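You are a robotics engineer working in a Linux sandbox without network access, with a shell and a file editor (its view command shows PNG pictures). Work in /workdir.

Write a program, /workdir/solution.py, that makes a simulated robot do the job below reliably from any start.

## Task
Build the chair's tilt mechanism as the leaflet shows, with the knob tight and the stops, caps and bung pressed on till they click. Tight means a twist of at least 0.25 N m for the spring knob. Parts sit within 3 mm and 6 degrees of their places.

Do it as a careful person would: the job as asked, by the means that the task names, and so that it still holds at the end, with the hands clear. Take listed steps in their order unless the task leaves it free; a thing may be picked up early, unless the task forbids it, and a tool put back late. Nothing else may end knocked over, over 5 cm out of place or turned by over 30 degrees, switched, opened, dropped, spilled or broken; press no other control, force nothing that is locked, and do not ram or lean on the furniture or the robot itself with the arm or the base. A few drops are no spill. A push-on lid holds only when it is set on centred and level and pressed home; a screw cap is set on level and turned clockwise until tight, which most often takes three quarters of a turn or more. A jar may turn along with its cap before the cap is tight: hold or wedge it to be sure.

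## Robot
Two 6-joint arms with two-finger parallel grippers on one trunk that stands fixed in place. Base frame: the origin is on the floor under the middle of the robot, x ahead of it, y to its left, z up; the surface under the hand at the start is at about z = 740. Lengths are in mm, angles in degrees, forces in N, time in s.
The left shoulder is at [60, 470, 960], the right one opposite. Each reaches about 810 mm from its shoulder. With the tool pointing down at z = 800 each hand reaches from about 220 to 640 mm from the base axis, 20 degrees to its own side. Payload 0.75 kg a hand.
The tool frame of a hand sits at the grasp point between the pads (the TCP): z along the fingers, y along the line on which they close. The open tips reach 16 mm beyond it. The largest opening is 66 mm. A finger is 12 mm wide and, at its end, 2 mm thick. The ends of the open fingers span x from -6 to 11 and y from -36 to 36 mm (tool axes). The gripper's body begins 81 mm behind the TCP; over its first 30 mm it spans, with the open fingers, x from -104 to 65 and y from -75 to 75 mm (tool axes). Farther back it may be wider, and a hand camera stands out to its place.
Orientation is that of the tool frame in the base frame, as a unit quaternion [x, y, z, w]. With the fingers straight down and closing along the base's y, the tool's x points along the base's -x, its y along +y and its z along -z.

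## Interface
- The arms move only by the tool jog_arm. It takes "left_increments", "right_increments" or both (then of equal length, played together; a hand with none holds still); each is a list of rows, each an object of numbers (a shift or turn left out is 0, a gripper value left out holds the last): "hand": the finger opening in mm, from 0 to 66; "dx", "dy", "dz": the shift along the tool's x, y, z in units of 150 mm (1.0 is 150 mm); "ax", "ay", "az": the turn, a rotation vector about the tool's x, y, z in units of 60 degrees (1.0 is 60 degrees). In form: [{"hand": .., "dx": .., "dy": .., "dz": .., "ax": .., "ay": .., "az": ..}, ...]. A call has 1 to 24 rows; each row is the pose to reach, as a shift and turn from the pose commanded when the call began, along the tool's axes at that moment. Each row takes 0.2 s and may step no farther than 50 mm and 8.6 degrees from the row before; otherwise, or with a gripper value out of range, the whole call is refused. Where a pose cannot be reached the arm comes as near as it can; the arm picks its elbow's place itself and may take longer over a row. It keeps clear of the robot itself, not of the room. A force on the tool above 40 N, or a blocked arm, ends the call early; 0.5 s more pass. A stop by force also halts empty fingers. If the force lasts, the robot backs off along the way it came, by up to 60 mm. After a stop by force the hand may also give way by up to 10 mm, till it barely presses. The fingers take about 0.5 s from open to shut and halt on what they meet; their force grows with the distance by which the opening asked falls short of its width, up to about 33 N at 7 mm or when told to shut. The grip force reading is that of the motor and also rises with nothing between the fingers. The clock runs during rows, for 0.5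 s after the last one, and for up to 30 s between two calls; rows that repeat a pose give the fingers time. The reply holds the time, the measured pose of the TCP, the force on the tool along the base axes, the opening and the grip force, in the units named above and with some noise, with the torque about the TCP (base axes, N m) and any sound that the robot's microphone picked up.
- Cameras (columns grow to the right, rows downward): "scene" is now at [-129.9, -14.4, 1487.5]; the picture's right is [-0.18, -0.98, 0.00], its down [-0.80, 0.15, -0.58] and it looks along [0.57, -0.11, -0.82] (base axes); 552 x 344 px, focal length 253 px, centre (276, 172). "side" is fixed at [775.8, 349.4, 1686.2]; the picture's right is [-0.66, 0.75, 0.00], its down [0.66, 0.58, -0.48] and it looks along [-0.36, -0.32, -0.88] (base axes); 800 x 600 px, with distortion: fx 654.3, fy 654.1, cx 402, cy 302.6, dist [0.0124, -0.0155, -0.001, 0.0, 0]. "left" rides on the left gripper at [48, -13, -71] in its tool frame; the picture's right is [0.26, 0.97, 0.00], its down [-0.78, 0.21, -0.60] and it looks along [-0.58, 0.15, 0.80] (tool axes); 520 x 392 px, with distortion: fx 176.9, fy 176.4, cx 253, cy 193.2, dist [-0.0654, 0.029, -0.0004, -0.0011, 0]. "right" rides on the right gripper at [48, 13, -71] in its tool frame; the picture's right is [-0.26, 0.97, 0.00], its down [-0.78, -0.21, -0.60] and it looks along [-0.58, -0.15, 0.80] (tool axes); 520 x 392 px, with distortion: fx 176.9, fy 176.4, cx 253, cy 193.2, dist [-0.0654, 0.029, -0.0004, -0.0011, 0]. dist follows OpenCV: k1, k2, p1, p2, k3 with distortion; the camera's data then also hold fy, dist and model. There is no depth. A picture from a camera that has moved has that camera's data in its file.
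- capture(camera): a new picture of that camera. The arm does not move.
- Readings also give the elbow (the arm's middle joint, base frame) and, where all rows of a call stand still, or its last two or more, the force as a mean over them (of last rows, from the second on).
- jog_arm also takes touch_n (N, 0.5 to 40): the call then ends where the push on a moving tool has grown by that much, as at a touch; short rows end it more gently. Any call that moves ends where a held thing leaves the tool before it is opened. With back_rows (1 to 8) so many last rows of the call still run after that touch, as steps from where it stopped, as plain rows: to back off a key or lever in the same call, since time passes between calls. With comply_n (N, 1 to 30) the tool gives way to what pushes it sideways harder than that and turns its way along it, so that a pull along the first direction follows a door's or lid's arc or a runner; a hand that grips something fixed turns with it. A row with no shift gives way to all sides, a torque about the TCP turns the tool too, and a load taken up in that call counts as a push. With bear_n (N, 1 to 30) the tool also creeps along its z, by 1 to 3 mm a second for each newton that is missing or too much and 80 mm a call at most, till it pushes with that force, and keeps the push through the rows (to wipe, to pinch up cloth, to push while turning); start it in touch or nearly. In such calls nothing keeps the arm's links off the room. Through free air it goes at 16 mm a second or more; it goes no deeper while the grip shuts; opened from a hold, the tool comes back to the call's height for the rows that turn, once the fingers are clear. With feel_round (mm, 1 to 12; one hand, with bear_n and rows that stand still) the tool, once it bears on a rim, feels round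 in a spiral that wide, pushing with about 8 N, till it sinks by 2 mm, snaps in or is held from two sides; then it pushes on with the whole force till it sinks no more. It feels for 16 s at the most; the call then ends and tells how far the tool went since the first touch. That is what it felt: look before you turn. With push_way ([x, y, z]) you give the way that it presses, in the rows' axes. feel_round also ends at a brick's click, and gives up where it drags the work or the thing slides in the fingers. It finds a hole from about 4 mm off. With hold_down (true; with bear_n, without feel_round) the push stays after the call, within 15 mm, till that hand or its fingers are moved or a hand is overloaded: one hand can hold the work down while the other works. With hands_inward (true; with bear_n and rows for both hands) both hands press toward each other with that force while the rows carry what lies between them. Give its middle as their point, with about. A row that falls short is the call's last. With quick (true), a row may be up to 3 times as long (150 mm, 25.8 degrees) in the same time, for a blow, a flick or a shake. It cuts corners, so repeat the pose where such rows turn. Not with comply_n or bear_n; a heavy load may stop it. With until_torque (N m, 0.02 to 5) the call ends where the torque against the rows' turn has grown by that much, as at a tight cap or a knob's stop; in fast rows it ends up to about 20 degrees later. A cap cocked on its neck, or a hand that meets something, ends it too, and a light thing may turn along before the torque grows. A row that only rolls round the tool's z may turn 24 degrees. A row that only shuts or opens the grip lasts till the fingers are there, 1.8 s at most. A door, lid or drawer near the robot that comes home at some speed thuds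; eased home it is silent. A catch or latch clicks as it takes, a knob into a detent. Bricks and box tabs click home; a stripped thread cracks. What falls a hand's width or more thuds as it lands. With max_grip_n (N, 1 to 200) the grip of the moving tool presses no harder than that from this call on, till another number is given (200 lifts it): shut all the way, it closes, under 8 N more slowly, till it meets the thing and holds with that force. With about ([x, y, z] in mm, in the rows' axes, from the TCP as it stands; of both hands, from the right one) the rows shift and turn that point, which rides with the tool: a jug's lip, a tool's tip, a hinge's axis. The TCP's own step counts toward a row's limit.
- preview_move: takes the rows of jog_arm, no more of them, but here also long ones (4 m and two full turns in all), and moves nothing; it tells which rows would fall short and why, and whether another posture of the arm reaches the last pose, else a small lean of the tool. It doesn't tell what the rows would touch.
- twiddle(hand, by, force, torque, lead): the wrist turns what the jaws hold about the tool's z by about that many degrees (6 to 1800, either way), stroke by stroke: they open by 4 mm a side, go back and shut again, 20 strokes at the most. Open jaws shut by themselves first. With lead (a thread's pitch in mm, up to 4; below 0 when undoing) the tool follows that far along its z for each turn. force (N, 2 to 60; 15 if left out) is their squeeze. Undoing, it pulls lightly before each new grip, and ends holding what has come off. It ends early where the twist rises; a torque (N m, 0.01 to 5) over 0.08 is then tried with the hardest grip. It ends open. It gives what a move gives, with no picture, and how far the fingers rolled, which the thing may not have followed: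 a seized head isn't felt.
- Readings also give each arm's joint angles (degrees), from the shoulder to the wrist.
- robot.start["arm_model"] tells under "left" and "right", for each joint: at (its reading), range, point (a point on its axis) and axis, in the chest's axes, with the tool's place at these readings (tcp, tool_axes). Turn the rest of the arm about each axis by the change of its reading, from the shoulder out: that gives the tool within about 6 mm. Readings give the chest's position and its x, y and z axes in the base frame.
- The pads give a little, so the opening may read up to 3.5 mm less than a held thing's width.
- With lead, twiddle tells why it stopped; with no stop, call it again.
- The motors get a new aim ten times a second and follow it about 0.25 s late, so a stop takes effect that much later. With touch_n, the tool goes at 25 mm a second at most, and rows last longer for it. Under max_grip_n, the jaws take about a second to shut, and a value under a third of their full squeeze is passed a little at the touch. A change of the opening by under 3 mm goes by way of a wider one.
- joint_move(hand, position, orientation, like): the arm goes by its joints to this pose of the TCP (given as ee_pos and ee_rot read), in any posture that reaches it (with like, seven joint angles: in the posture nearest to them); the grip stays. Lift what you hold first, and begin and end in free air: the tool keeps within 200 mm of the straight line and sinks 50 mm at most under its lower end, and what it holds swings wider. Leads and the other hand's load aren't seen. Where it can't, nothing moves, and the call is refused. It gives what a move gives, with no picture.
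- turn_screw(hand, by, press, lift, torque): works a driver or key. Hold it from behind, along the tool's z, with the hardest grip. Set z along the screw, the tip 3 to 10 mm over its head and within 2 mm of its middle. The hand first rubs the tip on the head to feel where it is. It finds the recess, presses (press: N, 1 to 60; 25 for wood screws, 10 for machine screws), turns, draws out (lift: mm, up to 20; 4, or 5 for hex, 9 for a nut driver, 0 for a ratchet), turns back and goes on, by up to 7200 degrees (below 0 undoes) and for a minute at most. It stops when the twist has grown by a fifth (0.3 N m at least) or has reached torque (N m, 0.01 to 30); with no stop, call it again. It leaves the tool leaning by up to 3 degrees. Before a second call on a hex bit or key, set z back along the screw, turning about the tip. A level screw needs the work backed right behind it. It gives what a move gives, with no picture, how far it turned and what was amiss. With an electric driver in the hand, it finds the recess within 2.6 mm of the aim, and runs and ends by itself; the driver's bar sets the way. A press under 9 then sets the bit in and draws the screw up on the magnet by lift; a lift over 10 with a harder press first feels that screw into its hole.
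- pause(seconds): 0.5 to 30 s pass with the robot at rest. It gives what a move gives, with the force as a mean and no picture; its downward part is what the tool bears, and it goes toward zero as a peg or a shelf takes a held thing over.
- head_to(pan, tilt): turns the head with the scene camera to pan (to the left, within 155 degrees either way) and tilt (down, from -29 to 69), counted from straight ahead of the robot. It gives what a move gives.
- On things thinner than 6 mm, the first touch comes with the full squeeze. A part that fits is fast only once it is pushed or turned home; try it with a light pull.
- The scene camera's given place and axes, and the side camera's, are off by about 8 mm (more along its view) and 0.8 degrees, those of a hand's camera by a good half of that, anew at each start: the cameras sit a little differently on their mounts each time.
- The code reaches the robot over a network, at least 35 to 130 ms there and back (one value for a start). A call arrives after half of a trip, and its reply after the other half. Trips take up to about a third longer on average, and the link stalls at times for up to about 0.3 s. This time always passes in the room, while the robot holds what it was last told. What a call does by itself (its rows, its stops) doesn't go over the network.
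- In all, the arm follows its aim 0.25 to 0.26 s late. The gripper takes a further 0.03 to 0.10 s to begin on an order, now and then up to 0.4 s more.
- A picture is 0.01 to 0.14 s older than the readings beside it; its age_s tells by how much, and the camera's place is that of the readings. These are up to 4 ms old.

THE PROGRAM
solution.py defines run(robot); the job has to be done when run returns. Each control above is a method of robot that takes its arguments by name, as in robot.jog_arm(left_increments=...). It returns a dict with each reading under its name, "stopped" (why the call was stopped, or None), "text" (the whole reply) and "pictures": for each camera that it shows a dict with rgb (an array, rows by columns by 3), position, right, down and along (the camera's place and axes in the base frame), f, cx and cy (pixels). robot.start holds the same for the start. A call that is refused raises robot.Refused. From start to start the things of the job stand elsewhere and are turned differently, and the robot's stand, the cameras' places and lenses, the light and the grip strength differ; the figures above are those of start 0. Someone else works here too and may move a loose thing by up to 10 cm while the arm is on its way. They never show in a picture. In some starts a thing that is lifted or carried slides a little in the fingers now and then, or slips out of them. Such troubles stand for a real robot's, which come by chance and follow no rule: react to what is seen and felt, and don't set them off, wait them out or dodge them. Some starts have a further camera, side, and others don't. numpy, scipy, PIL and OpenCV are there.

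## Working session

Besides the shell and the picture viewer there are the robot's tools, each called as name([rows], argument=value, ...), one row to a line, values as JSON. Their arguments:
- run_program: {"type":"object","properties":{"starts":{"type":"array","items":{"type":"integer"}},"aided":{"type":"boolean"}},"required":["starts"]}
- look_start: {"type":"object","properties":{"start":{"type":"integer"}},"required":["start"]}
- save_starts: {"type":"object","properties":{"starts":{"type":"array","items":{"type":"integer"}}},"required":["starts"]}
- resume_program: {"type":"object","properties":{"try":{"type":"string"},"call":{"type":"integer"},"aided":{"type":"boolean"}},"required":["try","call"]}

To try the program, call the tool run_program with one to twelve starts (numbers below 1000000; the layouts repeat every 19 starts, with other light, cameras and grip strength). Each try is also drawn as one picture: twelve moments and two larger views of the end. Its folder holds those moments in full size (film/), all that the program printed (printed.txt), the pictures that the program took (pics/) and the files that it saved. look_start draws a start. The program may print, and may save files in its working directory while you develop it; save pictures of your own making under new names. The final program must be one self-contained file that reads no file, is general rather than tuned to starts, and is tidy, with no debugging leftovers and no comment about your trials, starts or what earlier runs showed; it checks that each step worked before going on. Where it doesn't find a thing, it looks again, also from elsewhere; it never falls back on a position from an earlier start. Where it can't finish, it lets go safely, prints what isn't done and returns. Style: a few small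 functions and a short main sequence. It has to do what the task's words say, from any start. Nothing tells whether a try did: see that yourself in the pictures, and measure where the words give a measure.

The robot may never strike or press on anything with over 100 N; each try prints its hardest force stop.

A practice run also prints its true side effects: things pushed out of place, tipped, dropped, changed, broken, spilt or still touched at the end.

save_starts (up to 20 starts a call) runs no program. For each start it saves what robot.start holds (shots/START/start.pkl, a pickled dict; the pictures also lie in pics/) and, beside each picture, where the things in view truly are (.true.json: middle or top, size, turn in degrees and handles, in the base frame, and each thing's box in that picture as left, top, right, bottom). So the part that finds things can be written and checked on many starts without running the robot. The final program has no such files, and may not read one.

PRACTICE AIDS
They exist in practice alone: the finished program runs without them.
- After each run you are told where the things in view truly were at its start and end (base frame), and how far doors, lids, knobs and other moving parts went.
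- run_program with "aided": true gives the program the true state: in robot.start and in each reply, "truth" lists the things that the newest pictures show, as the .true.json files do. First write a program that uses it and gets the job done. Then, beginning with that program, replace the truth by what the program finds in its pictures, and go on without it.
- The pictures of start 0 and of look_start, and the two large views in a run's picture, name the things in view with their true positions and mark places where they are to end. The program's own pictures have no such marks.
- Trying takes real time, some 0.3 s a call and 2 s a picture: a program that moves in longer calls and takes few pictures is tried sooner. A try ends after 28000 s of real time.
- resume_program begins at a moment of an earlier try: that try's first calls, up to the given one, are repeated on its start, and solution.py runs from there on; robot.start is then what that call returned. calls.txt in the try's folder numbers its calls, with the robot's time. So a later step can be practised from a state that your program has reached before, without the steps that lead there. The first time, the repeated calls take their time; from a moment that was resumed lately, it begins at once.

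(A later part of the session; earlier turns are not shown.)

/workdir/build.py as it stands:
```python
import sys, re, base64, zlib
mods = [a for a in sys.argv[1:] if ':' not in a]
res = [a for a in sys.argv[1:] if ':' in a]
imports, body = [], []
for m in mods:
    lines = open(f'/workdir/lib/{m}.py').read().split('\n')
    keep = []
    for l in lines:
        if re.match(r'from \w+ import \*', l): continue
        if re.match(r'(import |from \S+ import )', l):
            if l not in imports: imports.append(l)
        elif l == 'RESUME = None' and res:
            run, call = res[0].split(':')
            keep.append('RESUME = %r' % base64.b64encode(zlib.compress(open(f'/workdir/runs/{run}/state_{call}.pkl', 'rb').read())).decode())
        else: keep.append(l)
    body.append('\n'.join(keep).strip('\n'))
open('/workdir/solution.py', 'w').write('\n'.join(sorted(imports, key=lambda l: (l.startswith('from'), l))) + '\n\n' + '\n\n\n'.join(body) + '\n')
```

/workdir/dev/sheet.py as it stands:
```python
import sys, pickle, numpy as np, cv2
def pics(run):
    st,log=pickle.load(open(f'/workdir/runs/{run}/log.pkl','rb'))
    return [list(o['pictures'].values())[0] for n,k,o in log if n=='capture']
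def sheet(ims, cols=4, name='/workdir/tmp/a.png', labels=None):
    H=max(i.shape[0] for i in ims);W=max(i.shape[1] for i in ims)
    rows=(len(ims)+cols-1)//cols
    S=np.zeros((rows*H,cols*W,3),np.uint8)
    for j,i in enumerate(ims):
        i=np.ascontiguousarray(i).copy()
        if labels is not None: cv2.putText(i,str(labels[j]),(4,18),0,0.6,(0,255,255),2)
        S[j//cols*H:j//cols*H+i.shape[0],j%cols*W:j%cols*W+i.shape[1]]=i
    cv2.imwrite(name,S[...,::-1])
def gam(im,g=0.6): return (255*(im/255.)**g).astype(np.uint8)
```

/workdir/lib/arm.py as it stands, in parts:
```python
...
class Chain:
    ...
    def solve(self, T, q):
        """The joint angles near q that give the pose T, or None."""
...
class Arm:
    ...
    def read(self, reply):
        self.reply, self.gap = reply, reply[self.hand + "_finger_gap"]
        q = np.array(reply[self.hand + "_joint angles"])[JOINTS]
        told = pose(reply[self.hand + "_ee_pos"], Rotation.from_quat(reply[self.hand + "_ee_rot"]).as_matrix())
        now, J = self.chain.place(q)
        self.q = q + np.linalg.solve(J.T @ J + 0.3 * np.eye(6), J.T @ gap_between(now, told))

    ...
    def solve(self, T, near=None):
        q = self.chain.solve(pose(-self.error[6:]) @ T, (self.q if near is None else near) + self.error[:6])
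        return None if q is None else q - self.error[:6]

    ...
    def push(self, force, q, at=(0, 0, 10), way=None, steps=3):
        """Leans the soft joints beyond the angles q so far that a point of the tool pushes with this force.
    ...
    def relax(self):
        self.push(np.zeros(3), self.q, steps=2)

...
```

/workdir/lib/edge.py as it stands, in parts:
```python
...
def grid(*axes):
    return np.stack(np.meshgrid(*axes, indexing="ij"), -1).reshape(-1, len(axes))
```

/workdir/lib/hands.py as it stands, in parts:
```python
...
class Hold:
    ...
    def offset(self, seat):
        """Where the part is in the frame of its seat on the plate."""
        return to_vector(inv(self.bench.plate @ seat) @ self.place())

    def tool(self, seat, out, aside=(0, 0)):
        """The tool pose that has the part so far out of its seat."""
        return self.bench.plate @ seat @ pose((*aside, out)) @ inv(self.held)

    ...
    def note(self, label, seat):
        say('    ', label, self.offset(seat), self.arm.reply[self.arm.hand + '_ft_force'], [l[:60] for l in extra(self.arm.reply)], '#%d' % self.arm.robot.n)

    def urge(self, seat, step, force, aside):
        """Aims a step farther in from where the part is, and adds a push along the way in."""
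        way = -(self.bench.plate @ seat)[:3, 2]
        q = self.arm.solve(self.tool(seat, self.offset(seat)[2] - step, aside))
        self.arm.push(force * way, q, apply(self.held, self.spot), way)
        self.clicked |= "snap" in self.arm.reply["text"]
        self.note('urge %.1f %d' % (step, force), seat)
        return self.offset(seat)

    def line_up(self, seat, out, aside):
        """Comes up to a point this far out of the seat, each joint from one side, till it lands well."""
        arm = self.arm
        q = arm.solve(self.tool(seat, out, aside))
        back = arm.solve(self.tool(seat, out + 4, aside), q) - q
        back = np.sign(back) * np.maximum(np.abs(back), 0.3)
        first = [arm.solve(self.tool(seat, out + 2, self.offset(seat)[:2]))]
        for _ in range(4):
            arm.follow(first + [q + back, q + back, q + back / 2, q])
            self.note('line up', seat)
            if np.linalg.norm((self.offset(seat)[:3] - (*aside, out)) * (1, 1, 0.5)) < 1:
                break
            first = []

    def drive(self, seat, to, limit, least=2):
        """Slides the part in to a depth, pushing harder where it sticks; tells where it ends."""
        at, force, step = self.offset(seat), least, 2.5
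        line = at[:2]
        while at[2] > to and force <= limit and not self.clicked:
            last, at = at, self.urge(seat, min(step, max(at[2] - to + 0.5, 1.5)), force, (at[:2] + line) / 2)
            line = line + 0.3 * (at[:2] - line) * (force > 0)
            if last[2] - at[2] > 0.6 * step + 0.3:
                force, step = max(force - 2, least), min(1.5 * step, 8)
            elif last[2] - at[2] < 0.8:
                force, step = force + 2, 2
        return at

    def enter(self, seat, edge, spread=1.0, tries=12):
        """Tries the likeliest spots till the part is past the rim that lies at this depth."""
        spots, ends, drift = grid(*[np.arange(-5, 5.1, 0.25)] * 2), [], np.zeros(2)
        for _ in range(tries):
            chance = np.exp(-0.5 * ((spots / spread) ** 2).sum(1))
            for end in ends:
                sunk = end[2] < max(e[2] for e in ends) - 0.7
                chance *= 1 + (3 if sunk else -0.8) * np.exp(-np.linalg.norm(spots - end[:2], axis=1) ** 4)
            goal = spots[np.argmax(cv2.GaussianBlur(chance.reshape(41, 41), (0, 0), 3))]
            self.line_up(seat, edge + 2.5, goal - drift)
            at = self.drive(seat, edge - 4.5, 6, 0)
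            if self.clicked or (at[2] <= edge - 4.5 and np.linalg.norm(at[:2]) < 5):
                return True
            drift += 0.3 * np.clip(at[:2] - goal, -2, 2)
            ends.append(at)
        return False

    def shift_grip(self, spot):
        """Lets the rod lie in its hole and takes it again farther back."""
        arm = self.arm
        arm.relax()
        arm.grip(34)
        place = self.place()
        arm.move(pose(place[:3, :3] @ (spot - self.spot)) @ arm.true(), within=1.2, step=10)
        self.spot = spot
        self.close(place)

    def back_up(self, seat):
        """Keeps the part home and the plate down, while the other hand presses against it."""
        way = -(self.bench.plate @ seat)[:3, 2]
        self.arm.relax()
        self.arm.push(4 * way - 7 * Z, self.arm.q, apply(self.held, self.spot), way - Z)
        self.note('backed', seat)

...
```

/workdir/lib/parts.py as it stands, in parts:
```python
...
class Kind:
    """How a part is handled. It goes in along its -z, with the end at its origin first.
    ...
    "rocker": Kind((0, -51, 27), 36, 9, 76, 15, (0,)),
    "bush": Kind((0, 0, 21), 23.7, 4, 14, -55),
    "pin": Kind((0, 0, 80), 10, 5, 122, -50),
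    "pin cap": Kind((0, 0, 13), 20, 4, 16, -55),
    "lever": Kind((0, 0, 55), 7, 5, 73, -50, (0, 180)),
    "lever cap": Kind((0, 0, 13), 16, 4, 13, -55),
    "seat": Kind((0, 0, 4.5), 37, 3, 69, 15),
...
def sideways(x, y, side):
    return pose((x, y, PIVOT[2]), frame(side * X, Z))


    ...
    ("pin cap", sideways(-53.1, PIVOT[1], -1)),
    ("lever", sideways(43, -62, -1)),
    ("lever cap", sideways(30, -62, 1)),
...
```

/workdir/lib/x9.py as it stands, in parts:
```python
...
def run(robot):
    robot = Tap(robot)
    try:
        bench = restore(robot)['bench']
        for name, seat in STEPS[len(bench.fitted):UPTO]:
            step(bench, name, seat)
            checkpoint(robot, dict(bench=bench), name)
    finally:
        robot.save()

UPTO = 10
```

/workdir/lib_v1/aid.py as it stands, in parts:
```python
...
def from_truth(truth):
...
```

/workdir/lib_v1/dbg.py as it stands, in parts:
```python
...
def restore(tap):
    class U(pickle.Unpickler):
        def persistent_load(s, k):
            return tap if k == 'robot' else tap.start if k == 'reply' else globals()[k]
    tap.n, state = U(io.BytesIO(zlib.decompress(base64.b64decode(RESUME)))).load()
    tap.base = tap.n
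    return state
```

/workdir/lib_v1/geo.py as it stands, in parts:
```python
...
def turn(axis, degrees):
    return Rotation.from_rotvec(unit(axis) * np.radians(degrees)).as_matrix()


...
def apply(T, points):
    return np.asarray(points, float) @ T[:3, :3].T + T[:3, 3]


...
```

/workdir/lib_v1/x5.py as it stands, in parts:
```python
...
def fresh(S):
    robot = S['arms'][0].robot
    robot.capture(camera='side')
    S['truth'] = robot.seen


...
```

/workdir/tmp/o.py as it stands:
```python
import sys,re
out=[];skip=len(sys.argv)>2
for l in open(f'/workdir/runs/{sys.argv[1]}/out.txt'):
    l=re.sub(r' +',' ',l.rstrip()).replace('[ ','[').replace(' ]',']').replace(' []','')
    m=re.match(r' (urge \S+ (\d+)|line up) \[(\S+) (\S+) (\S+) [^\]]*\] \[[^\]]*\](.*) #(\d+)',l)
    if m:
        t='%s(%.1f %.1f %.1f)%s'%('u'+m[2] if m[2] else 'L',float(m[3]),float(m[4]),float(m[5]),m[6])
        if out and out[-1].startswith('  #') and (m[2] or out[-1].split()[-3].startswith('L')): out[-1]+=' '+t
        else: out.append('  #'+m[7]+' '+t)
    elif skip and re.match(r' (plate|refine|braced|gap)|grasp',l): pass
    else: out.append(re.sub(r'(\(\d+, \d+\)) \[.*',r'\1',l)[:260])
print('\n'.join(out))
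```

View /workdir/tmp/a.png

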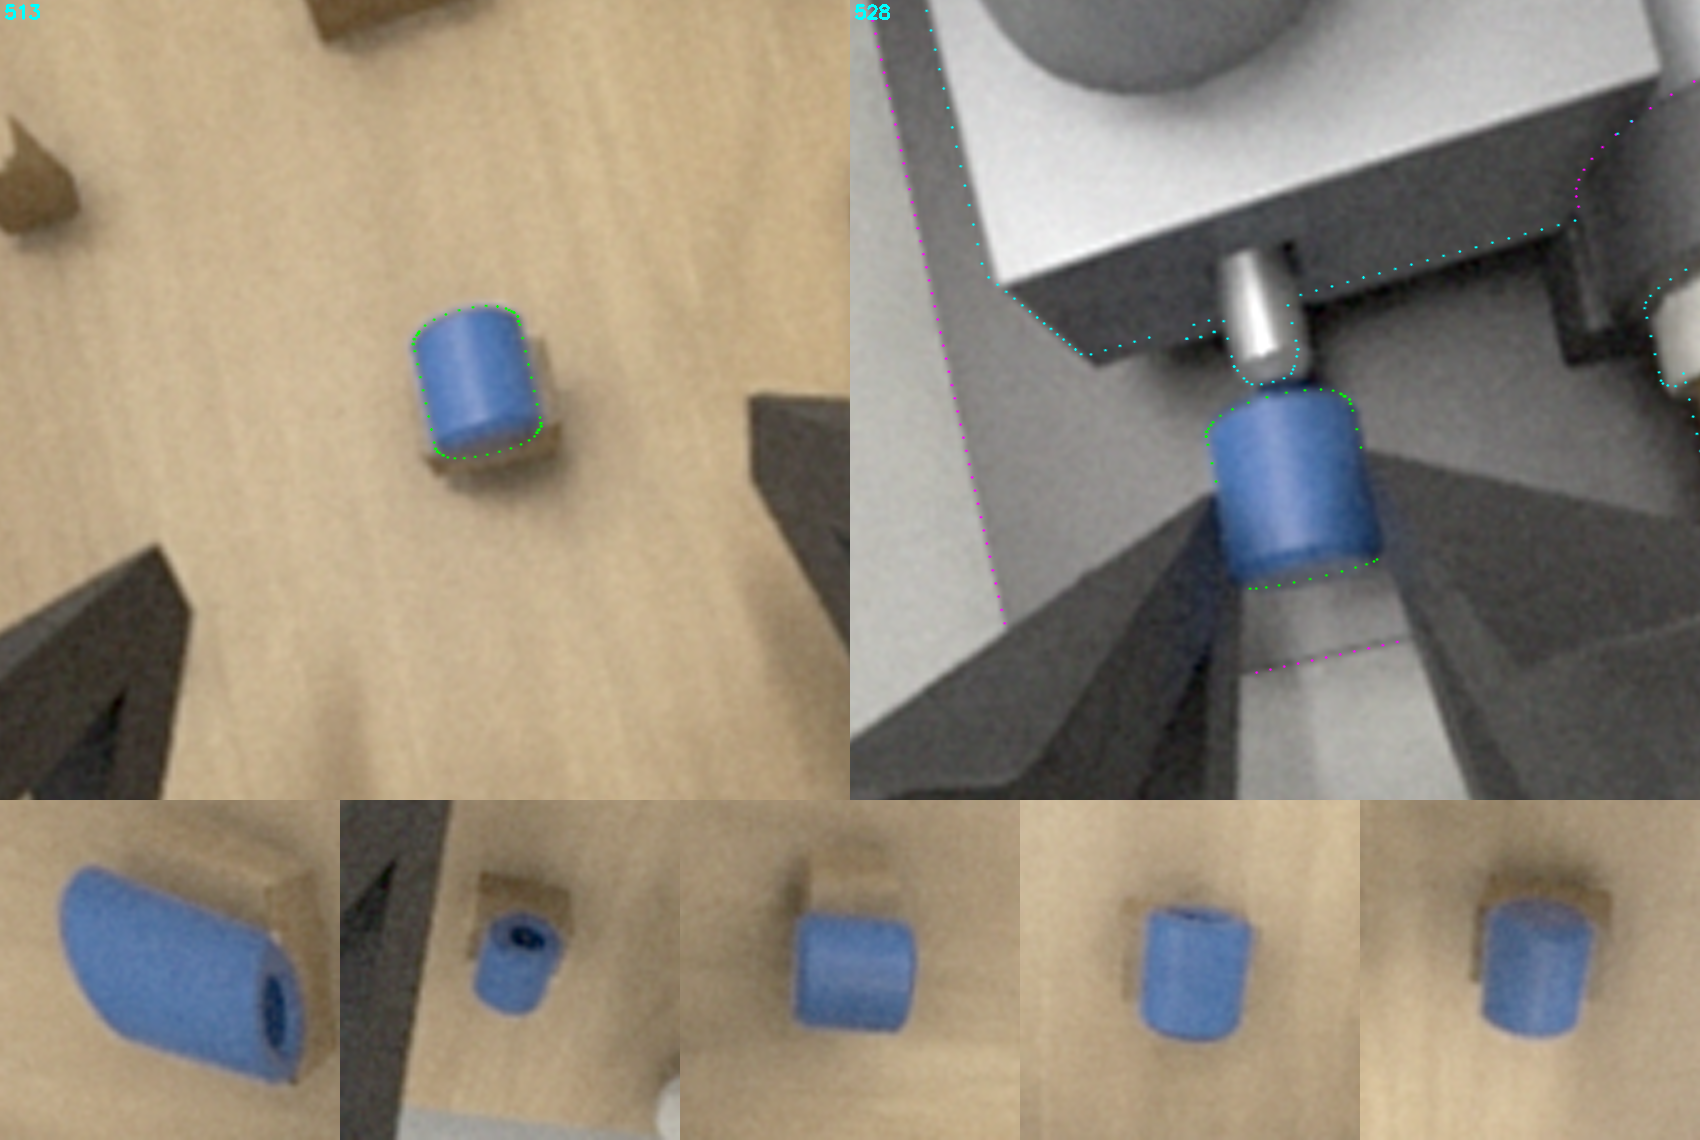

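```bash
cd /workdir; python - <<'E'
s=open('lib/hands.py').read()
a=s.index('    def urge(self'); b=s.index('    def line_up(self')
s=s[:a]+'''    def urge(self, seat, step, force, aside, sway=(0, 0)):
        """Aims a step farther in from where the part is, and adds a push along the way in."""
        axes = (self.bench.plate @ seat)[:3, :3]
        q = self.arm.solve(self.tool(seat, self.offset(seat)[2] - step, np.add(aside, sway)))
        self.arm.push(-force * axes[:, 2], q, apply(self.held, self.spot), axes @ (*sway, -step))
        self.clicked |= "snap" in self.arm.reply["text"]
        self.note('urge %.1f %d' % (step, force), seat)
        return self.offset(seat)

'''+s[b:]
a=s.index('    def drive(self'); b=s.index('    def shift_grip(self')
s=s[:a]+'''    def drive(self, seat, to, limit, least=2):
        """Slides the part in to a depth; where it sticks, pushes harder and wiggles. Returns its track."""
        track, force, step, stuck = [self.offset(seat)], least, 2.5, 0
        line = track[0][:2]
        while track[-1][2] > to and force <= limit and not self.clicked:
            last = track[-1]
            sway = 1.2 * (stuck > 2) * turn(Z, 120 * stuck)[:2, 0]
            at = self.urge(seat, min(step, max(last[2] - to + 0.5, 1.5)), force, (last[:2] + line) / 2, sway)
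            line = line + 0.3 * (at[:2] - line) * (force > 0)
            if last[2] - at[2] > max(0.6 * step, 1.2):
                force, step, stuck = max(force - 2, least), min(1.5 * step + 1, 8 if least else 2.5), 0
            elif last[2] - at[2] > 0.6:
                force, step, stuck = max(force, 2), 1.5, 0
            else:
                force, step, stuck = force + (0.7 if 1 < stuck < 6 else 2), 1, stuck + 1
            track.append(at)
        return np.array(track)

    def enter(self, seat, edge, spread=1.3, tries=14):
        """Tries the likeliest spots till the part is past the rim that lies at this depth."""
        spots, ends, drift = grid(*[np.arange(-5, 5.1, 0.25)] * 2), [], np.zeros(2)
        for _ in range(tries):
            chance = np.exp(-0.5 * ((spots / spread) ** 2).sum(1))
            for end in ends:
                sunk = end[-1, 2] < max(e[-1, 2] for e in ends) - 0.8
                near = np.exp(-np.linalg.norm(spots[:, None] - end[-1 if sunk else 0:, :2], axis=2).min(1) ** 4)
                chance *= 1 + (2 if sunk else -0.85) * near
            goal = spots[np.argmax(cv2.GaussianBlur(chance.reshape(41, 41), (0, 0), 3))]
            self.line_up(seat, edge + 2.5, goal - drift)
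            track = self.drive(seat, edge - 4.5, 6.5, 0)
            if self.clicked or (track[-1, 2] <= edge - 4.5 and np.linalg.norm(track[-1, :2]) < 5):
                return True
            ends.append(track[track[:, 2] < track[-1, 2] + 1])
            drift += 0.4 * np.clip(ends[-1][0, :2] - goal, -2, 2)
        return False

'''+s[b:]
s=s.replace('''        """Keeps the part home and the plate down, while the other hand presses against it."""
        way = -(self.bench.plate @ seat)[:3, 2]
        self.arm.relax()
        self.arm.push(4 * way - 7 * Z, self.arm.q, apply(self.held, self.spot), way - Z)
''','''        """Keeps the part home while the other hand presses against it."""
        self.urge(seat, 0.5, 3, self.offset(seat)[:2])
''')
open('lib/hands.py','w').write(s)
s=open('lib/parts.py').read()
s=s.replace('Kind((0, 0, 13), 16, 4, 13, -55)','Kind((0, 0, 13), 16, 2, 14.5, -55)').replace('Kind((0, 0, 13), 20, 4, 16, -55)','Kind((0, 0, 13), 20, 3, 15, -55)')
s=s.replace('sideways(43, -62, -1)','sideways(44.5, -62, -1)').replace('Kind((0, 0, 55), 7, 5, 73, -50, (0, 180))','Kind((0, 0, 55), 7, 5, 74.5, -50, (0, 180))').replace('Kind((0, 0, 21), 23.7, 4, 14, -55)','Kind((0, 0, 21), 23.7, 4, 13.5, -55)')
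open('lib/parts.py','w').write(s)
E
sed -i 's/^UPTO = 10/UPTO = 15/' lib/x9.py
python build.py geo edge parts arm world plan dbg aid hands x7 x9 033_start15:453
```

```text
(no output)
```

resume_program(try="033_start15", call=453, aided=true)

```text
start 15: the program ran to its end; ended at 1079 s after 279 calls; force stops 0; side effects: none; picture: runs/034_start15/film.png
truly, at the start (base frame, mm): cheek plate middle [410.0, -15.0, 786.0], turned -90.0 degrees; socket rocker middle [549.0, 329.0, 785.0], turned -1.0 degrees; pivot bush middle [379.0, 311.0, 776.0], turned 89.0 degrees; pivot bush middle [345.0, -263.0, 776.0], turned 90.0 degrees; pivot pin middle [270.0, -333.0, 776.0], turned -25.0 degrees; paddle lever middle [304.0, 334.0, 776.0], turned -53.0 degrees; spring seat middle [420.0, -260.0, 766.0], turned -90.0 degrees; tension spring middle [585.0, -368.0, 762.0], turned 125.0 degrees; thrust washer middle [420.0, -402.0, 764.0], turned -90.0 degrees; tilt stop middle [341.0, 334.0, 758.0], turned -4.0 degrees; tilt stop middle [429.0, 98.0, 746.0], turned 40.0 degrees; tilt stop middle [361.0, 174.0, 746.0], turned -120.0 degrees; pin cap middle [381.0, 394.0, 776.0], turned 7.0 degrees; lever cap middle [345.0, -349.0, 776.0], turned 63.0 degrees; spring knob middle [312.0, -188.0, 756.0], turned -89.0 degrees; socket bung middle [497.0, -452.0, 752.0], turned 45.0 degrees
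truly, at the end (base frame, mm): cheek plate middle [387.0, -42.0, 786.0], turned -82.0 degrees; socket rocker middle [394.0, -41.0, 781.0], turned -81.0 degrees; pivot bush middle [371.0, -1.0, 770.0], turned 96.0 degrees; pivot bush middle [383.0, -86.0, 770.0], turned -15.0 degrees; pivot pin middle [377.0, -46.0, 769.0], turned 173.0 degrees; paddle lever middle [318.0, 3.0, 769.0], turned -76.0 degrees; spring seat middle [432.0, -35.0, 770.0], turned -98.0 degrees; tension spring middle [433.0, -35.0, 792.0], turned 106.0 degrees; thrust washer middle [432.0, -36.0, 817.0], turned -143.0 degrees; tilt stop middle [478.0, -42.0, 750.0], turned 128.0 degrees; tilt stop middle [313.0, -33.0, 750.0], turned 23.0 degrees; pin cap middle [367.0, 19.0, 769.0], turned 21.0 degrees; lever cap middle [332.0, -92.0, 771.0], turned -147.0 degrees; spring knob middle [386.0, -170.0, 756.0], turned -89.0 degrees; socket bung middle [326.0, -53.0, 807.0], turned -98.0 degrees; lever board middle [425.0, 332.0, 757.0], turned -91.0 degrees
```

```bash
cd /workdir; python tmp/o.py 034_start15
```

```text
===== lever left 3.3414080208936516 [8.57 0. 62.64 151.81 0. -96.71]
brace right 2.3441225460355395 (62, -88, 4) 90 0
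 plate [1.42 -0.67 0.29 0.09 -0.1 -0.18] (120, 121)
 braced [1.99 0.38 0.38 -0.03 0.03 -0.04] [-2.3, -2.6, 25.8]
 refine lever [4.1 0.77 -0.48 -0.07 0.01 -0.34] (320, 351)
grasp lever off [1.09 -0.79 0.1 0.05 0.04 0.31]
 gap 6.8 6.8
 plate [-1.26 0.93 -0.03 0.12 0.32 0.08] (114, 117)
 refine lever [-0.25 -0.12 0.28 -0.07 0.05 0.15] (62, 75)
  #473 L(-4.6 3.4 82.1) L(-2.4 1.8 80.7) L(0.2 -1.2 80.2) L(1.4 1.2 78.6)
 plate [-0.19 0.06 0.05 0.21 0.53 0.09] (134, 143)
 refine lever [-0.11 -0.09 0.24 -0.08 0.1 0.17] (58, 59)
 offered [1.44 1.23 78.5 0.15 -0.02 0.11] [-5.1, 6.7, 1.1] #477
  #478 L(0.3 0.8 77.1) u0(-0.7 0.1 74.8) u0(-1.2 -0.1 73.0) u0(-1.5 -0.2 71.5) u0(-1.8 -0.4 71.0) u2(-1.1 -0.6 68.7) u2(-1.3 -1.4 65.3) u2(-1.4 -1.3 58.0) u2(-1.1 -0.9 47.6) u2(-1.0 -1.1 38.4) u2(-1.1 -1.0 29.2)
 plate [-0.6 0.11 -0.18 -0.12 0.05 0.41] (66, 70)
 refine lever [-0.05 -0.08 0.1 0. -0. -0.] (3, 3)
regrip 6.8
 plate [0.34 -0.72 -0.58 0.16 0.5 -0.31] (120, 136)
 refine lever [1.15 -0.11 0.87 -0.06 -0.06 0.13] (61, 62)
  #497 u2(-0.9 -1.1 25.6) u2(-1.1 -0.9 21.9) u2(-0.8 -0.8 13.5) u2(-0.5 -0.5 5.4) u2(-0.9 -0.8 -0.1) u2(-1.3 -0.9 -0.2) u4(-1.3 -0.6 -0.2) u6(-1.2 -1.0 -0.5) u6(-1.4 -0.8 -0.7) u7(-0.9 -1.1 -1.1)
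 plate [-0.11 0.7 -0.23 -0.03 -0. 0.18] (67, 76)
 refine lever [1.17 -0.28 0.87 0.02 0.02 -0.04] (17, 18)
 seen [-2.08 -1.08 -1.04 0.1 0.91 0.19] [-1.1, 3.9, 0.9] #508
CHECKPOINT 508 lever
===== lever cap right 1.6043555197513952 [9.58 0. 23.73 159.66 0. -83.11]
  #511 u3(-1.6 -1.3 -1.3)
 backed [-1.55 -1.34 -1.31 -0.01 0.68 0.37] [-4.0, 10.2, 6.0] #511
 refine lever cap [2.78 1.72 -0.28 0. -0. -1.52] (75, 86)
grasp lever cap off [0.41 0.13 -0.43 0.08 0.05 0.02]
 gap 22.8 15.6
 plate [2.07 0.26 -0.02 -0.05 -0.35 -0.38] (110, 122)
 refine lever cap [0.09 -0.39 -0.15 0.04 0.16 -0.05] (46, 55)
  #527 L(-1.2 -2.3 23.1) L(0.3 -0.7 19.8)
 plate [0.11 -0.4 -0.15 0.14 -0.32 -0.01] (114, 127)
 refine lever cap [0.03 -0.26 -0.04 0.02 0.12 -0.03] (51, 56)
 offered [0.51 -1.29 19.62 0.15 0.08 0.05] [-4.0, -4.7, 2.3] #529
  #530 L(0.6 -0.8 16.6) L(-0.1 0.8 16.4) u0(0.1 0.3 14.7) u0(-0.7 0.9 13.1) u0(0.1 -0.7 11.7) u2(0.0 -0.2 9.0) u2(-0.1 -0.2 6.1) u2(-0.6 -0.9 3.0) u2(-1.6 -1.6 2.9) u4(-1.6 -1.4 2.9) u6(-1.5 -1.5 2.8) u6(-0.9 -0.8 1.7) ['heard: snap']
 plate [-0.03 0.35 0.37 0.08 -0.61 0.11] (86, 96)
 refine lever cap [0.56 -0.19 0.24 0.02 0.1 -0.03] (35, 56)
 seen [-1.43 -0.1 1.31 0.62 -0.18 0.25] [2.4, 1.2, -0.8] #543
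 plate [-0.01 -0.1 0.11 0.19 -0.47 0.04] (175, 186)
TRUE lever cap [41.86 -61.42 31.] -62.0 89 [762.0, 779.0] plate [387.0, -42.0, 786.0] -82.0
CHECKPOINT 550 lever cap
===== seat right 5.497840164020656 [-4.42 0. 17.16 179.83 0. 7.85]
 refine seat [1.78 0.98 0.34 0.01 0. -0.] (91, 100)
grasp seat off [-0.49 -0.53 1.23 0.07 -0.39 0.15]
 gap 35.9 35.9
 plate [-0.56 -2.59 0.23 -0.33 -0.02 0.11] (209, 213)
 refine seat [1.39 0.15 0.85 -0.01 -0.07 -0.] (74, 79)
  #565 L(1.4 -3.1 73.1) L(1.1 -0.2 71.6) L(1.1 -2.5 73.0) L(-1.2 1.3 77.9)
 plate [0.13 -0.16 0.02 -0.37 -0.02 -0.07] (201, 208)
 refine seat [1.47 0.15 0.95 0.02 -0.13 0.] (68, 73)
 offered [-1.14 1.53 78.01 0.48 0.15 0.34] [1.6, 1.3, 2.7] #569
  #570 L(0.4 0.3 70.9) u0(0.6 0.7 69.2) u0(0.7 0.7 67.5) u0(0.9 1.1 65.7) u0(0.8 0.6 64.4) u2(1.0 0.2 58.2) u2(0.7 -0.0 50.2) u2(1.1 0.0 39.4) u2(1.4 0.0 29.1) u2(1.1 0.1 18.1) u2(1.3 -0.3 8.1) u2(1.1 -0.1 4.5) u2(1.0 -0.1 4.5) u4(1.2 0.1 4.5) u6(1.3 0.1 4.3) u6(1.3 0.2 4.4) u7(1.6 0.7 4.3)
 plate [-0.04 0.78 0.7 -0.44 -0.29 -0.06] (151, 154)
 refine seat [0.53 -0.44 0.82 0.02 0.07 0.] (35, 54)
 seen [-0.4 0.95 5.42 -0.3 0.49 -0.53] [-7.8, -10.8, 0.0] #588
 plate [0.03 -0.34 0.68 -0.46 -0.17 0.09] (202, 203)
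TRUE seat [-0.67 45.54 30.] -16.0 0 [764.0, 776.0] plate [387.0, -42.0, 786.0] -82.0
CHECKPOINT 592 seat
===== spring right 0.387568395787853 [-3.35 -3.35 34.94 -159.83 -66.2 -21.04]
 refine spring [1.69 0.63 -0.55 -0.03 -0.04 0.] (100, 109)
grasp spring off [0.95 -0.42 -0.51 -0.06 -0.06 -0.01]
 gap 30.4 30.4
 plate [0.57 -0.53 0.15 -0.42 -0.16 -0.04] (212, 217)
 refine spring [-0.06 -0.24 -1.2 0.08 -0.42 0.02] (61, 76)
  #609 L(1.3 -0.9 65.4) L(2.0 -3.3 66.2) L(1.1 -0.4 66.4) L(-0.3 -0.0 66.7)
 plate [-0.19 0.25 0.22 -0.26 -0.39 -0.06] (204, 207)
 refine spring [-0.01 -0.22 -1.26 0.05 -0.46 0.01] (62, 75)
 offered [-0.05 -0.49 66.61 -0.06 0.38 -0.02] [0.3, -0.7, 1.4] #613
  #614 L(1.6 2.1 66.0) L(0.0 0.4 64.9) u0(0.4 -0.1 60.4) u0(0.4 -0.5 57.9) u2(-1.4 -2.5 51.1) u2(-1.9 -3.0 44.0) u2(-1.9 -3.8 33.1) u2(-2.0 -5.2 21.6) u2(-2.0 -5.8 11.2) u2(-1.3 -4.2 5.4) u2(-0.4 -1.8 5.2) u4(-0.4 -1.9 5.3) u6(-0.5 -1.8 5.1) u6(-0.5 -1.9 5.2) u7(-0.3 -1.7 5.1)
 plate [0.03 0.72 0.58 -0.51 -0.39 -0.04] (212, 215)
 refine spring [-0.31 0.03 0.68 -0.02 -0.33 -0.01] (40, 59)
 seen [-0.57 -1.34 3.22 0.41 -0.35 -0.14] [3.3, 4.6, -0.8] #630
 plate [0.14 -0.25 0.29 -0.39 -0.37 0.1] (242, 242)
TRUE spring [-0.53 46.53 52.] 188.0 0 [770.0, 814.0] plate [387.0, -42.0, 786.0] -82.0
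CHECKPOINT 634 spring
===== washer right 1.1182033285206783 [-1.66 -6.2 14.22 -134.84 -103.47 -17.75]
 refine washer [2.33 1.03 1.25 -0.01 0.01 -0.] (103, 103)
grasp washer off [-0.07 0.79 -0.16 -0.3 -0.11 0.33]
 gap 35.9 35.9
 plate [-0.23 -0.19 0.47 -0.44 -0.21 -0.08] (217, 220)
 refine washer [0.26 0.13 -0.6 -0. 0. -0.] (27, 70)
  #652 L(3.3 -0.8 21.1) L(0.8 -0.7 20.3) L(1.2 2.5 23.8) L(0.4 -0.7 20.7)
 plate [-0.01 -0. 0.34 -0.36 -0.3 0.04] (205, 212)
 refine washer [0.23 -0.01 -0.94 0.01 -0.05 0.] (30, 73)
 offered [0.45 -0.79 21.07 -0.44 0.22 0.] [2.2, 0.8, 2.2] #656
  #657 L(-0.1 0.8 22.3) L(1.0 -1.0 21.1) L(-0.0 0.8 21.4) u0(0.9 -1.4 18.1) u0(0.5 0.1 17.3) u2(0.1 -0.8 13.3) u2(-0.1 -0.5 9.8) u2(-0.0 -0.6 4.1) u2(-0.4 0.4 0.7) u2(-0.3 0.1 0.8) u4(-0.1 -0.2 0.9) u6(-0.3 0.6 0.5) u6(-0.3 0.5 0.5) u7(-0.4 0.8 0.6)
 plate [0.23 0.42 0.44 -0.34 -0.35 0.09] (189, 210)
 refine washer [0.31 -0.1 -0.3 0. -0.01 0.] (16, 63)
 seen [-0.36 0.72 0.86 -0.36 -0.29 -0.49] [-0.5, -1.9, -0.5] #672
 plate [-0.06 -0.73 0.35 -0.29 -0.32 -0.03] (242, 260)
TRUE washer [0.46 46.39 77.] -61.0 0 [814.0, 819.0] plate [387.0, -42.0, 786.0] -82.0
CHECKPOINT 676 washer
===== knob right 1.093104966720437 [-0. -3.3 28. 127.28 127.28 0.]
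 refine knob [1.54 -4.09 0.05 0. 0. -0.] (28, 164)
grasp knob off [-0.4 -0.81 0.63 -0.24 0.17 0.36]
 gap 0.0 0.0
 plate [0.2 0.9 0.22 0.14 -0.26 0.06] (186, 206)
 refine knob [-0.21 0.15 0.23 0. 0.01 0.] (5, 56)
  #689 L(0.1 0.7 17.6)
 plate [0.38 -0.26 0.07 0.13 -0.33 0.09] (182, 204)
 refine knob [0.4 -0.19 0.08 -0.02 -0.03 -0.] (14, 63)
 offered [-0.01 1.57 17.95 -0.17 -0.04 0.19] [-2.2, -1.3, 1.8] #690
  #691 L(-2.3 -1.0 12.4) L(0.5 -0.3 17.2) u2(-0.2 -3.4 8.6)
CHECKPOINT 693 knob on
 twiddle [-0.23 -3.45 8.38 -0.77 0.5 0.07] [-4.3, -5.0, -0.7] ['fingers rolled: 0.0', 'strokes: 0', 'stopped: the jaws are shut, and hold nothing'] #694
['fingers rolled: 0.0', 'strokes: 0', 'stopped: the jaws are shut, and hold nothing']
 plate [-0.31 0.44 0.14 0.16 -0.29 -0.06] (162, 183)
 refine knob [0.06 -0. 0.02 0. 0. 0.] (4, 58)
 seen [-0.36 -4.07 8.36 -0.79 0.54 0.12] [-4.3, -5.0, -0.7] ['fingers rolled: 0.0', 'strokes: 0', 'stopped: the jaws are shut, and hold nothing'] #695
 plate [0.27 -0.48 0.31 0.04 -0.29 -0.01] (199, 217)
TRUE knob [126.62 -18.8 16.] -7.0 0 [740.0, 773.0] plate [387.0, -42.0, 786.0] -82.0
CHECKPOINT 699 knob
===== bung right 2.158054548561791 [-3.08 -5.34 30.25 -148.44 -85.7 -19.54]
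 refine bung [1.88 1.27 0.41 -0. 0. -0.] (74, 76)
grasp bung off [-0.22 0.95 0.17 -0.2 -0. 0.24]
 gap 35.5 35.5
 plate [-1.33 0.09 -0.42 -0.14 0.51 -0.] (193, 196)
 refine bung [0.21 -0.09 -0.75 0.03 -0.35 0.01] (58, 59)
  #713 L(1.2 4.2 13.0) L(-1.3 -0.6 19.4) L(0.5 1.2 15.9) L(0.5 -0.5 16.5)
 plate [-0.12 0.11 -0.49 -0.21 0.44 -0.01] (197, 201)
 refine bung [0.22 -0.11 -0.34 0.03 -0.15 0.01] (54, 63)
 offered [0.83 -0.22 16.12 0.18 0.03 0.29] [1.7, 3.3, 1.4] #717
  #718 L(1.5 1.4 15.9) L(-0.3 0.5 17.3) L(-1.0 0.6 16.7) L(0.3 -0.9 14.6) u0(1.1 -0.5 11.1) u0(1.5 0.4 8.6) u0(0.6 0.8 7.4) u2(1.8 1.2 1.8) u2(1.3 1.5 -0.1) ['heard: snap']
 plate [0.25 0.03 -0.42 -0.2 0.41 -0.04] (193, 198)
 refine bung [0.2 -0.08 -0.53 0.03 -0.22 0.01] (56, 60)
 seen [1.26 1.17 0.49 0.43 -0.51 -0.18] [-2.8, -4.8, -2.2] #728
 plate [-0.22 -0.28 -0.49 -0.15 0.33 0.06] (214, 226)
TRUE bung [2.4 -61.94 67.] -16.0 0 [794.0, 819.0] plate [387.0, -42.0, 786.0] -82.0
CHECKPOINT 732 bung
```

```bash
cd /workdir; python show.py 034_start15; python - <<'E'
s=open('/workdir/lib/x9.py').read()
s=s.replace("        bench = restore(robot)['bench']\n","        bench = restore(robot)['bench']\n        if len(bench.fitted) == 13:\n            bench.loose = [p for p in from_truth(fresh(bench)) if p.name in ('knob', 'bung')]\n")
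open('/workdir/lib/x9.py','w').write(s)
E
sed -i 's/^UPTO = 15/UPTO = 14/' lib/x9.py
python build.py geo edge parts arm world plan dbg aid hands x7 x9 034_start15:676
```

```text
[(455, 'r'), (460, 'l*'), (471, 'l*'), (476, 'l*'), (488, 'l*'), (495, 'l*'), (507, 'l*'), (513, 'r*'), (525, 'r*'), (528, 'r*'), (542, 'r*'), (549, 'r*'), (554, 'r*'), (563, 'r*'), (568, 'r*'), (587, 'r*'), (591, 'r*'), (595, 'r*'), (607, 'r*'), (612, 'r*'), (629, 'r*'), (633, 'r*'), (637, 'r*'), (650, 'r*'), (655, 'r*'), (671, 'r*'), (675, 'r*'), (679, 'r*'), (687, 'r*'), (689, 'r*'), (694, 'r*'), (698, 'r*'), (700, 'r*'), (711, 'r*'), (716, 'r*'), (727, 'r*'), (731, 'r*')]
```

resume_program(try="034_start15", call=676, aided=true)

```text
start 15: the program crashed; ended at 1063 s after 27 calls; force stops 0; side effects: none; picture: runs/035_start15/film.png
truly, at the start (base frame, mm): cheek plate middle [410.0, -15.0, 786.0], turned -90.0 degrees; socket rocker middle [549.0, 329.0, 785.0], turned -1.0 degrees; pivot bush middle [379.0, 311.0, 776.0], turned 89.0 degrees; pivot bush middle [345.0, -263.0, 776.0], turned 90.0 degrees; pivot pin middle [270.0, -333.0, 776.0], turned -25.0 degrees; paddle lever middle [304.0, 334.0, 776.0], turned -53.0 degrees; spring seat middle [420.0, -260.0, 766.0], turned -90.0 degrees; tension spring middle [585.0, -368.0, 762.0], turned 125.0 degrees; thrust washer middle [420.0, -402.0, 764.0], turned -90.0 degrees; tilt stop middle [341.0, 334.0, 758.0], turned -4.0 degrees; tilt stop middle [429.0, 98.0, 746.0], turned 40.0 degrees; tilt stop middle [361.0, 174.0, 746.0], turned -120.0 degrees; pin cap middle [381.0, 394.0, 776.0], turned 7.0 degrees; lever cap middle [345.0, -349.0, 776.0], turned 63.0 degrees; spring knob middle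 [312.0, -188.0, 756.0], turned -89.0 degrees; socket bung middle [497.0, -452.0, 752.0], turned 45.0 degrees
truly, at the end (base frame, mm): cheek plate middle [387.0, -42.0, 786.0], turned -82.0 degrees; socket rocker middle [394.0, -41.0, 781.0], turned -81.0 degrees; pivot bush middle [371.0, -1.0, 770.0], turned 101.0 degrees; pivot bush middle [383.0, -86.0, 770.0], turned 18.0 degrees; pivot pin middle [377.0, -46.0, 769.0], turned 80.0 degrees; paddle lever middle [317.0, 3.0, 769.0], turned -76.0 degrees; spring seat middle [433.0, -35.0, 770.0], turned -98.0 degrees; tension spring middle [433.0, -34.0, 792.0], turned 105.0 degrees; thrust washer middle [432.0, -36.0, 817.0], turned -143.0 degrees; tilt stop middle [478.0, -42.0, 750.0], turned 128.0 degrees; tilt stop middle [313.0, -34.0, 750.0], turned 23.0 degrees; pin cap middle [367.0, 19.0, 769.0], turned 16.0 degrees; lever cap middle [332.0, -91.0, 771.0], turned -125.0 degrees; spring knob middle [568.0, -198.0, 765.0], turned 130.0 degrees; socket bung middle [497.0, -452.0, 752.0], turned 45.0 degrees; lever board middle [425.0, 332.0, 757.0], turned -91.0 degrees
Traceback (most recent call last):
  File "solution.py", line 1309, in run
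    step(bench, name, seat)
    ~~~~^^^^^^^^^^^^^^^^^^^
  File "solution.py", line 1292, in step
    hold.let_go()
    ~~~~~~~~~~~^^
  File "solution.py", line 1111, in let_go
    self.arm.move(self.arm.true() @ pose(-back * Z), step=10)
    ~~~~~~~~~~~~~^^^^^^^^^^^^^^^^^^^^^^^^^^^^^^^^^^^^^^^^^^^^
  File "solution.py", line 623, in move
    raise Trouble("a pose is out of reach")
<run_path>.Trouble: a pose is out of reach
```

```bash
cd /workdir; python tmp/o.py 035_start15; python show.py 035_start15
```

```text
===== knob right 1.093104966720437 [-0.85 -3.19 28. 142.8 109.58 0.]
 refine knob [2.09 0.76 1.34 0.02 -0.02 -0.] (137, 162)
grasp knob off [0.72 0.09 0.43 -0.21 0.24 0.11]
 gap 47.9 47.8
 plate [0.23 0.69 0.1 0.05 -0.18 0.19] (167, 185)
 refine knob [0.67 0.1 -0.57 -0.01 0.31 -0.] (87, 112)
  #691 L(-1.5 0.3 17.6) L(0.3 -0.3 18.0)
 plate [0.23 0.12 -0.1 0.11 -0.18 -0.1] (166, 187)
 refine knob [0.51 0.11 -0.46 0.04 0.35 0.] (86, 102)
 offered [0.25 -0.17 18.03 -0.04 0.23 0.17] [-3.9, -4.6, -0.3] #693
  #694 L(1.6 1.9 17.9) L(-1.9 0.1 15.5) L(-0.1 -0.7 17.5) u2(-0.3 -1.1 15.6) u2(-0.1 -1.0 15.6) u4(-0.2 -1.0 15.6)
CHECKPOINT 699 knob on
 twiddle [5.13 -0.41 12.94 -1.48 1.26 -28.4] [5.1, 6.2, 0.7] ['fingers rolled: 0.0', 'strokes: 0', 'stopped: the grip shut on nothing'] #700
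['fingers rolled: 0.0', 'strokes: 0', 'stopped: the grip shut on nothing']
 plate [-0.24 -0.45 0.1 -0.15 -0.33 -0.01] (199, 201)
 refine knob [-1.19 -0.03 -0.3 0. -0.28 0.] (9, 57)
 seen [3.71 -2.21 12.87 -1.85 1.32 -28.38] [5.1, 6.2, 0.7] ['fingers rolled: 0.0', 'strokes: 0', 'stopped: the grip shut on nothing'] #701
[(676, 's'), (680, 'r*'), (689, 'r*'), (692, 'r*'), (700, 'r*')]
```

```bash
cd /workdir; python show.py 035_start15 680,692,700 2 0,290,100,380; cp tmp/a.png tmp/b.png; python show.py 034_start15 568,587,675 2 0,290,100,380; python -c "
import cv2,numpy as np
a=[cv2.imread('/workdir/tmp/%s.png'%n) for n in 'ba'];cv2.imwrite('/workdir/tmp/a.png',np.vstack(a))"
```

```text
(no output)
```

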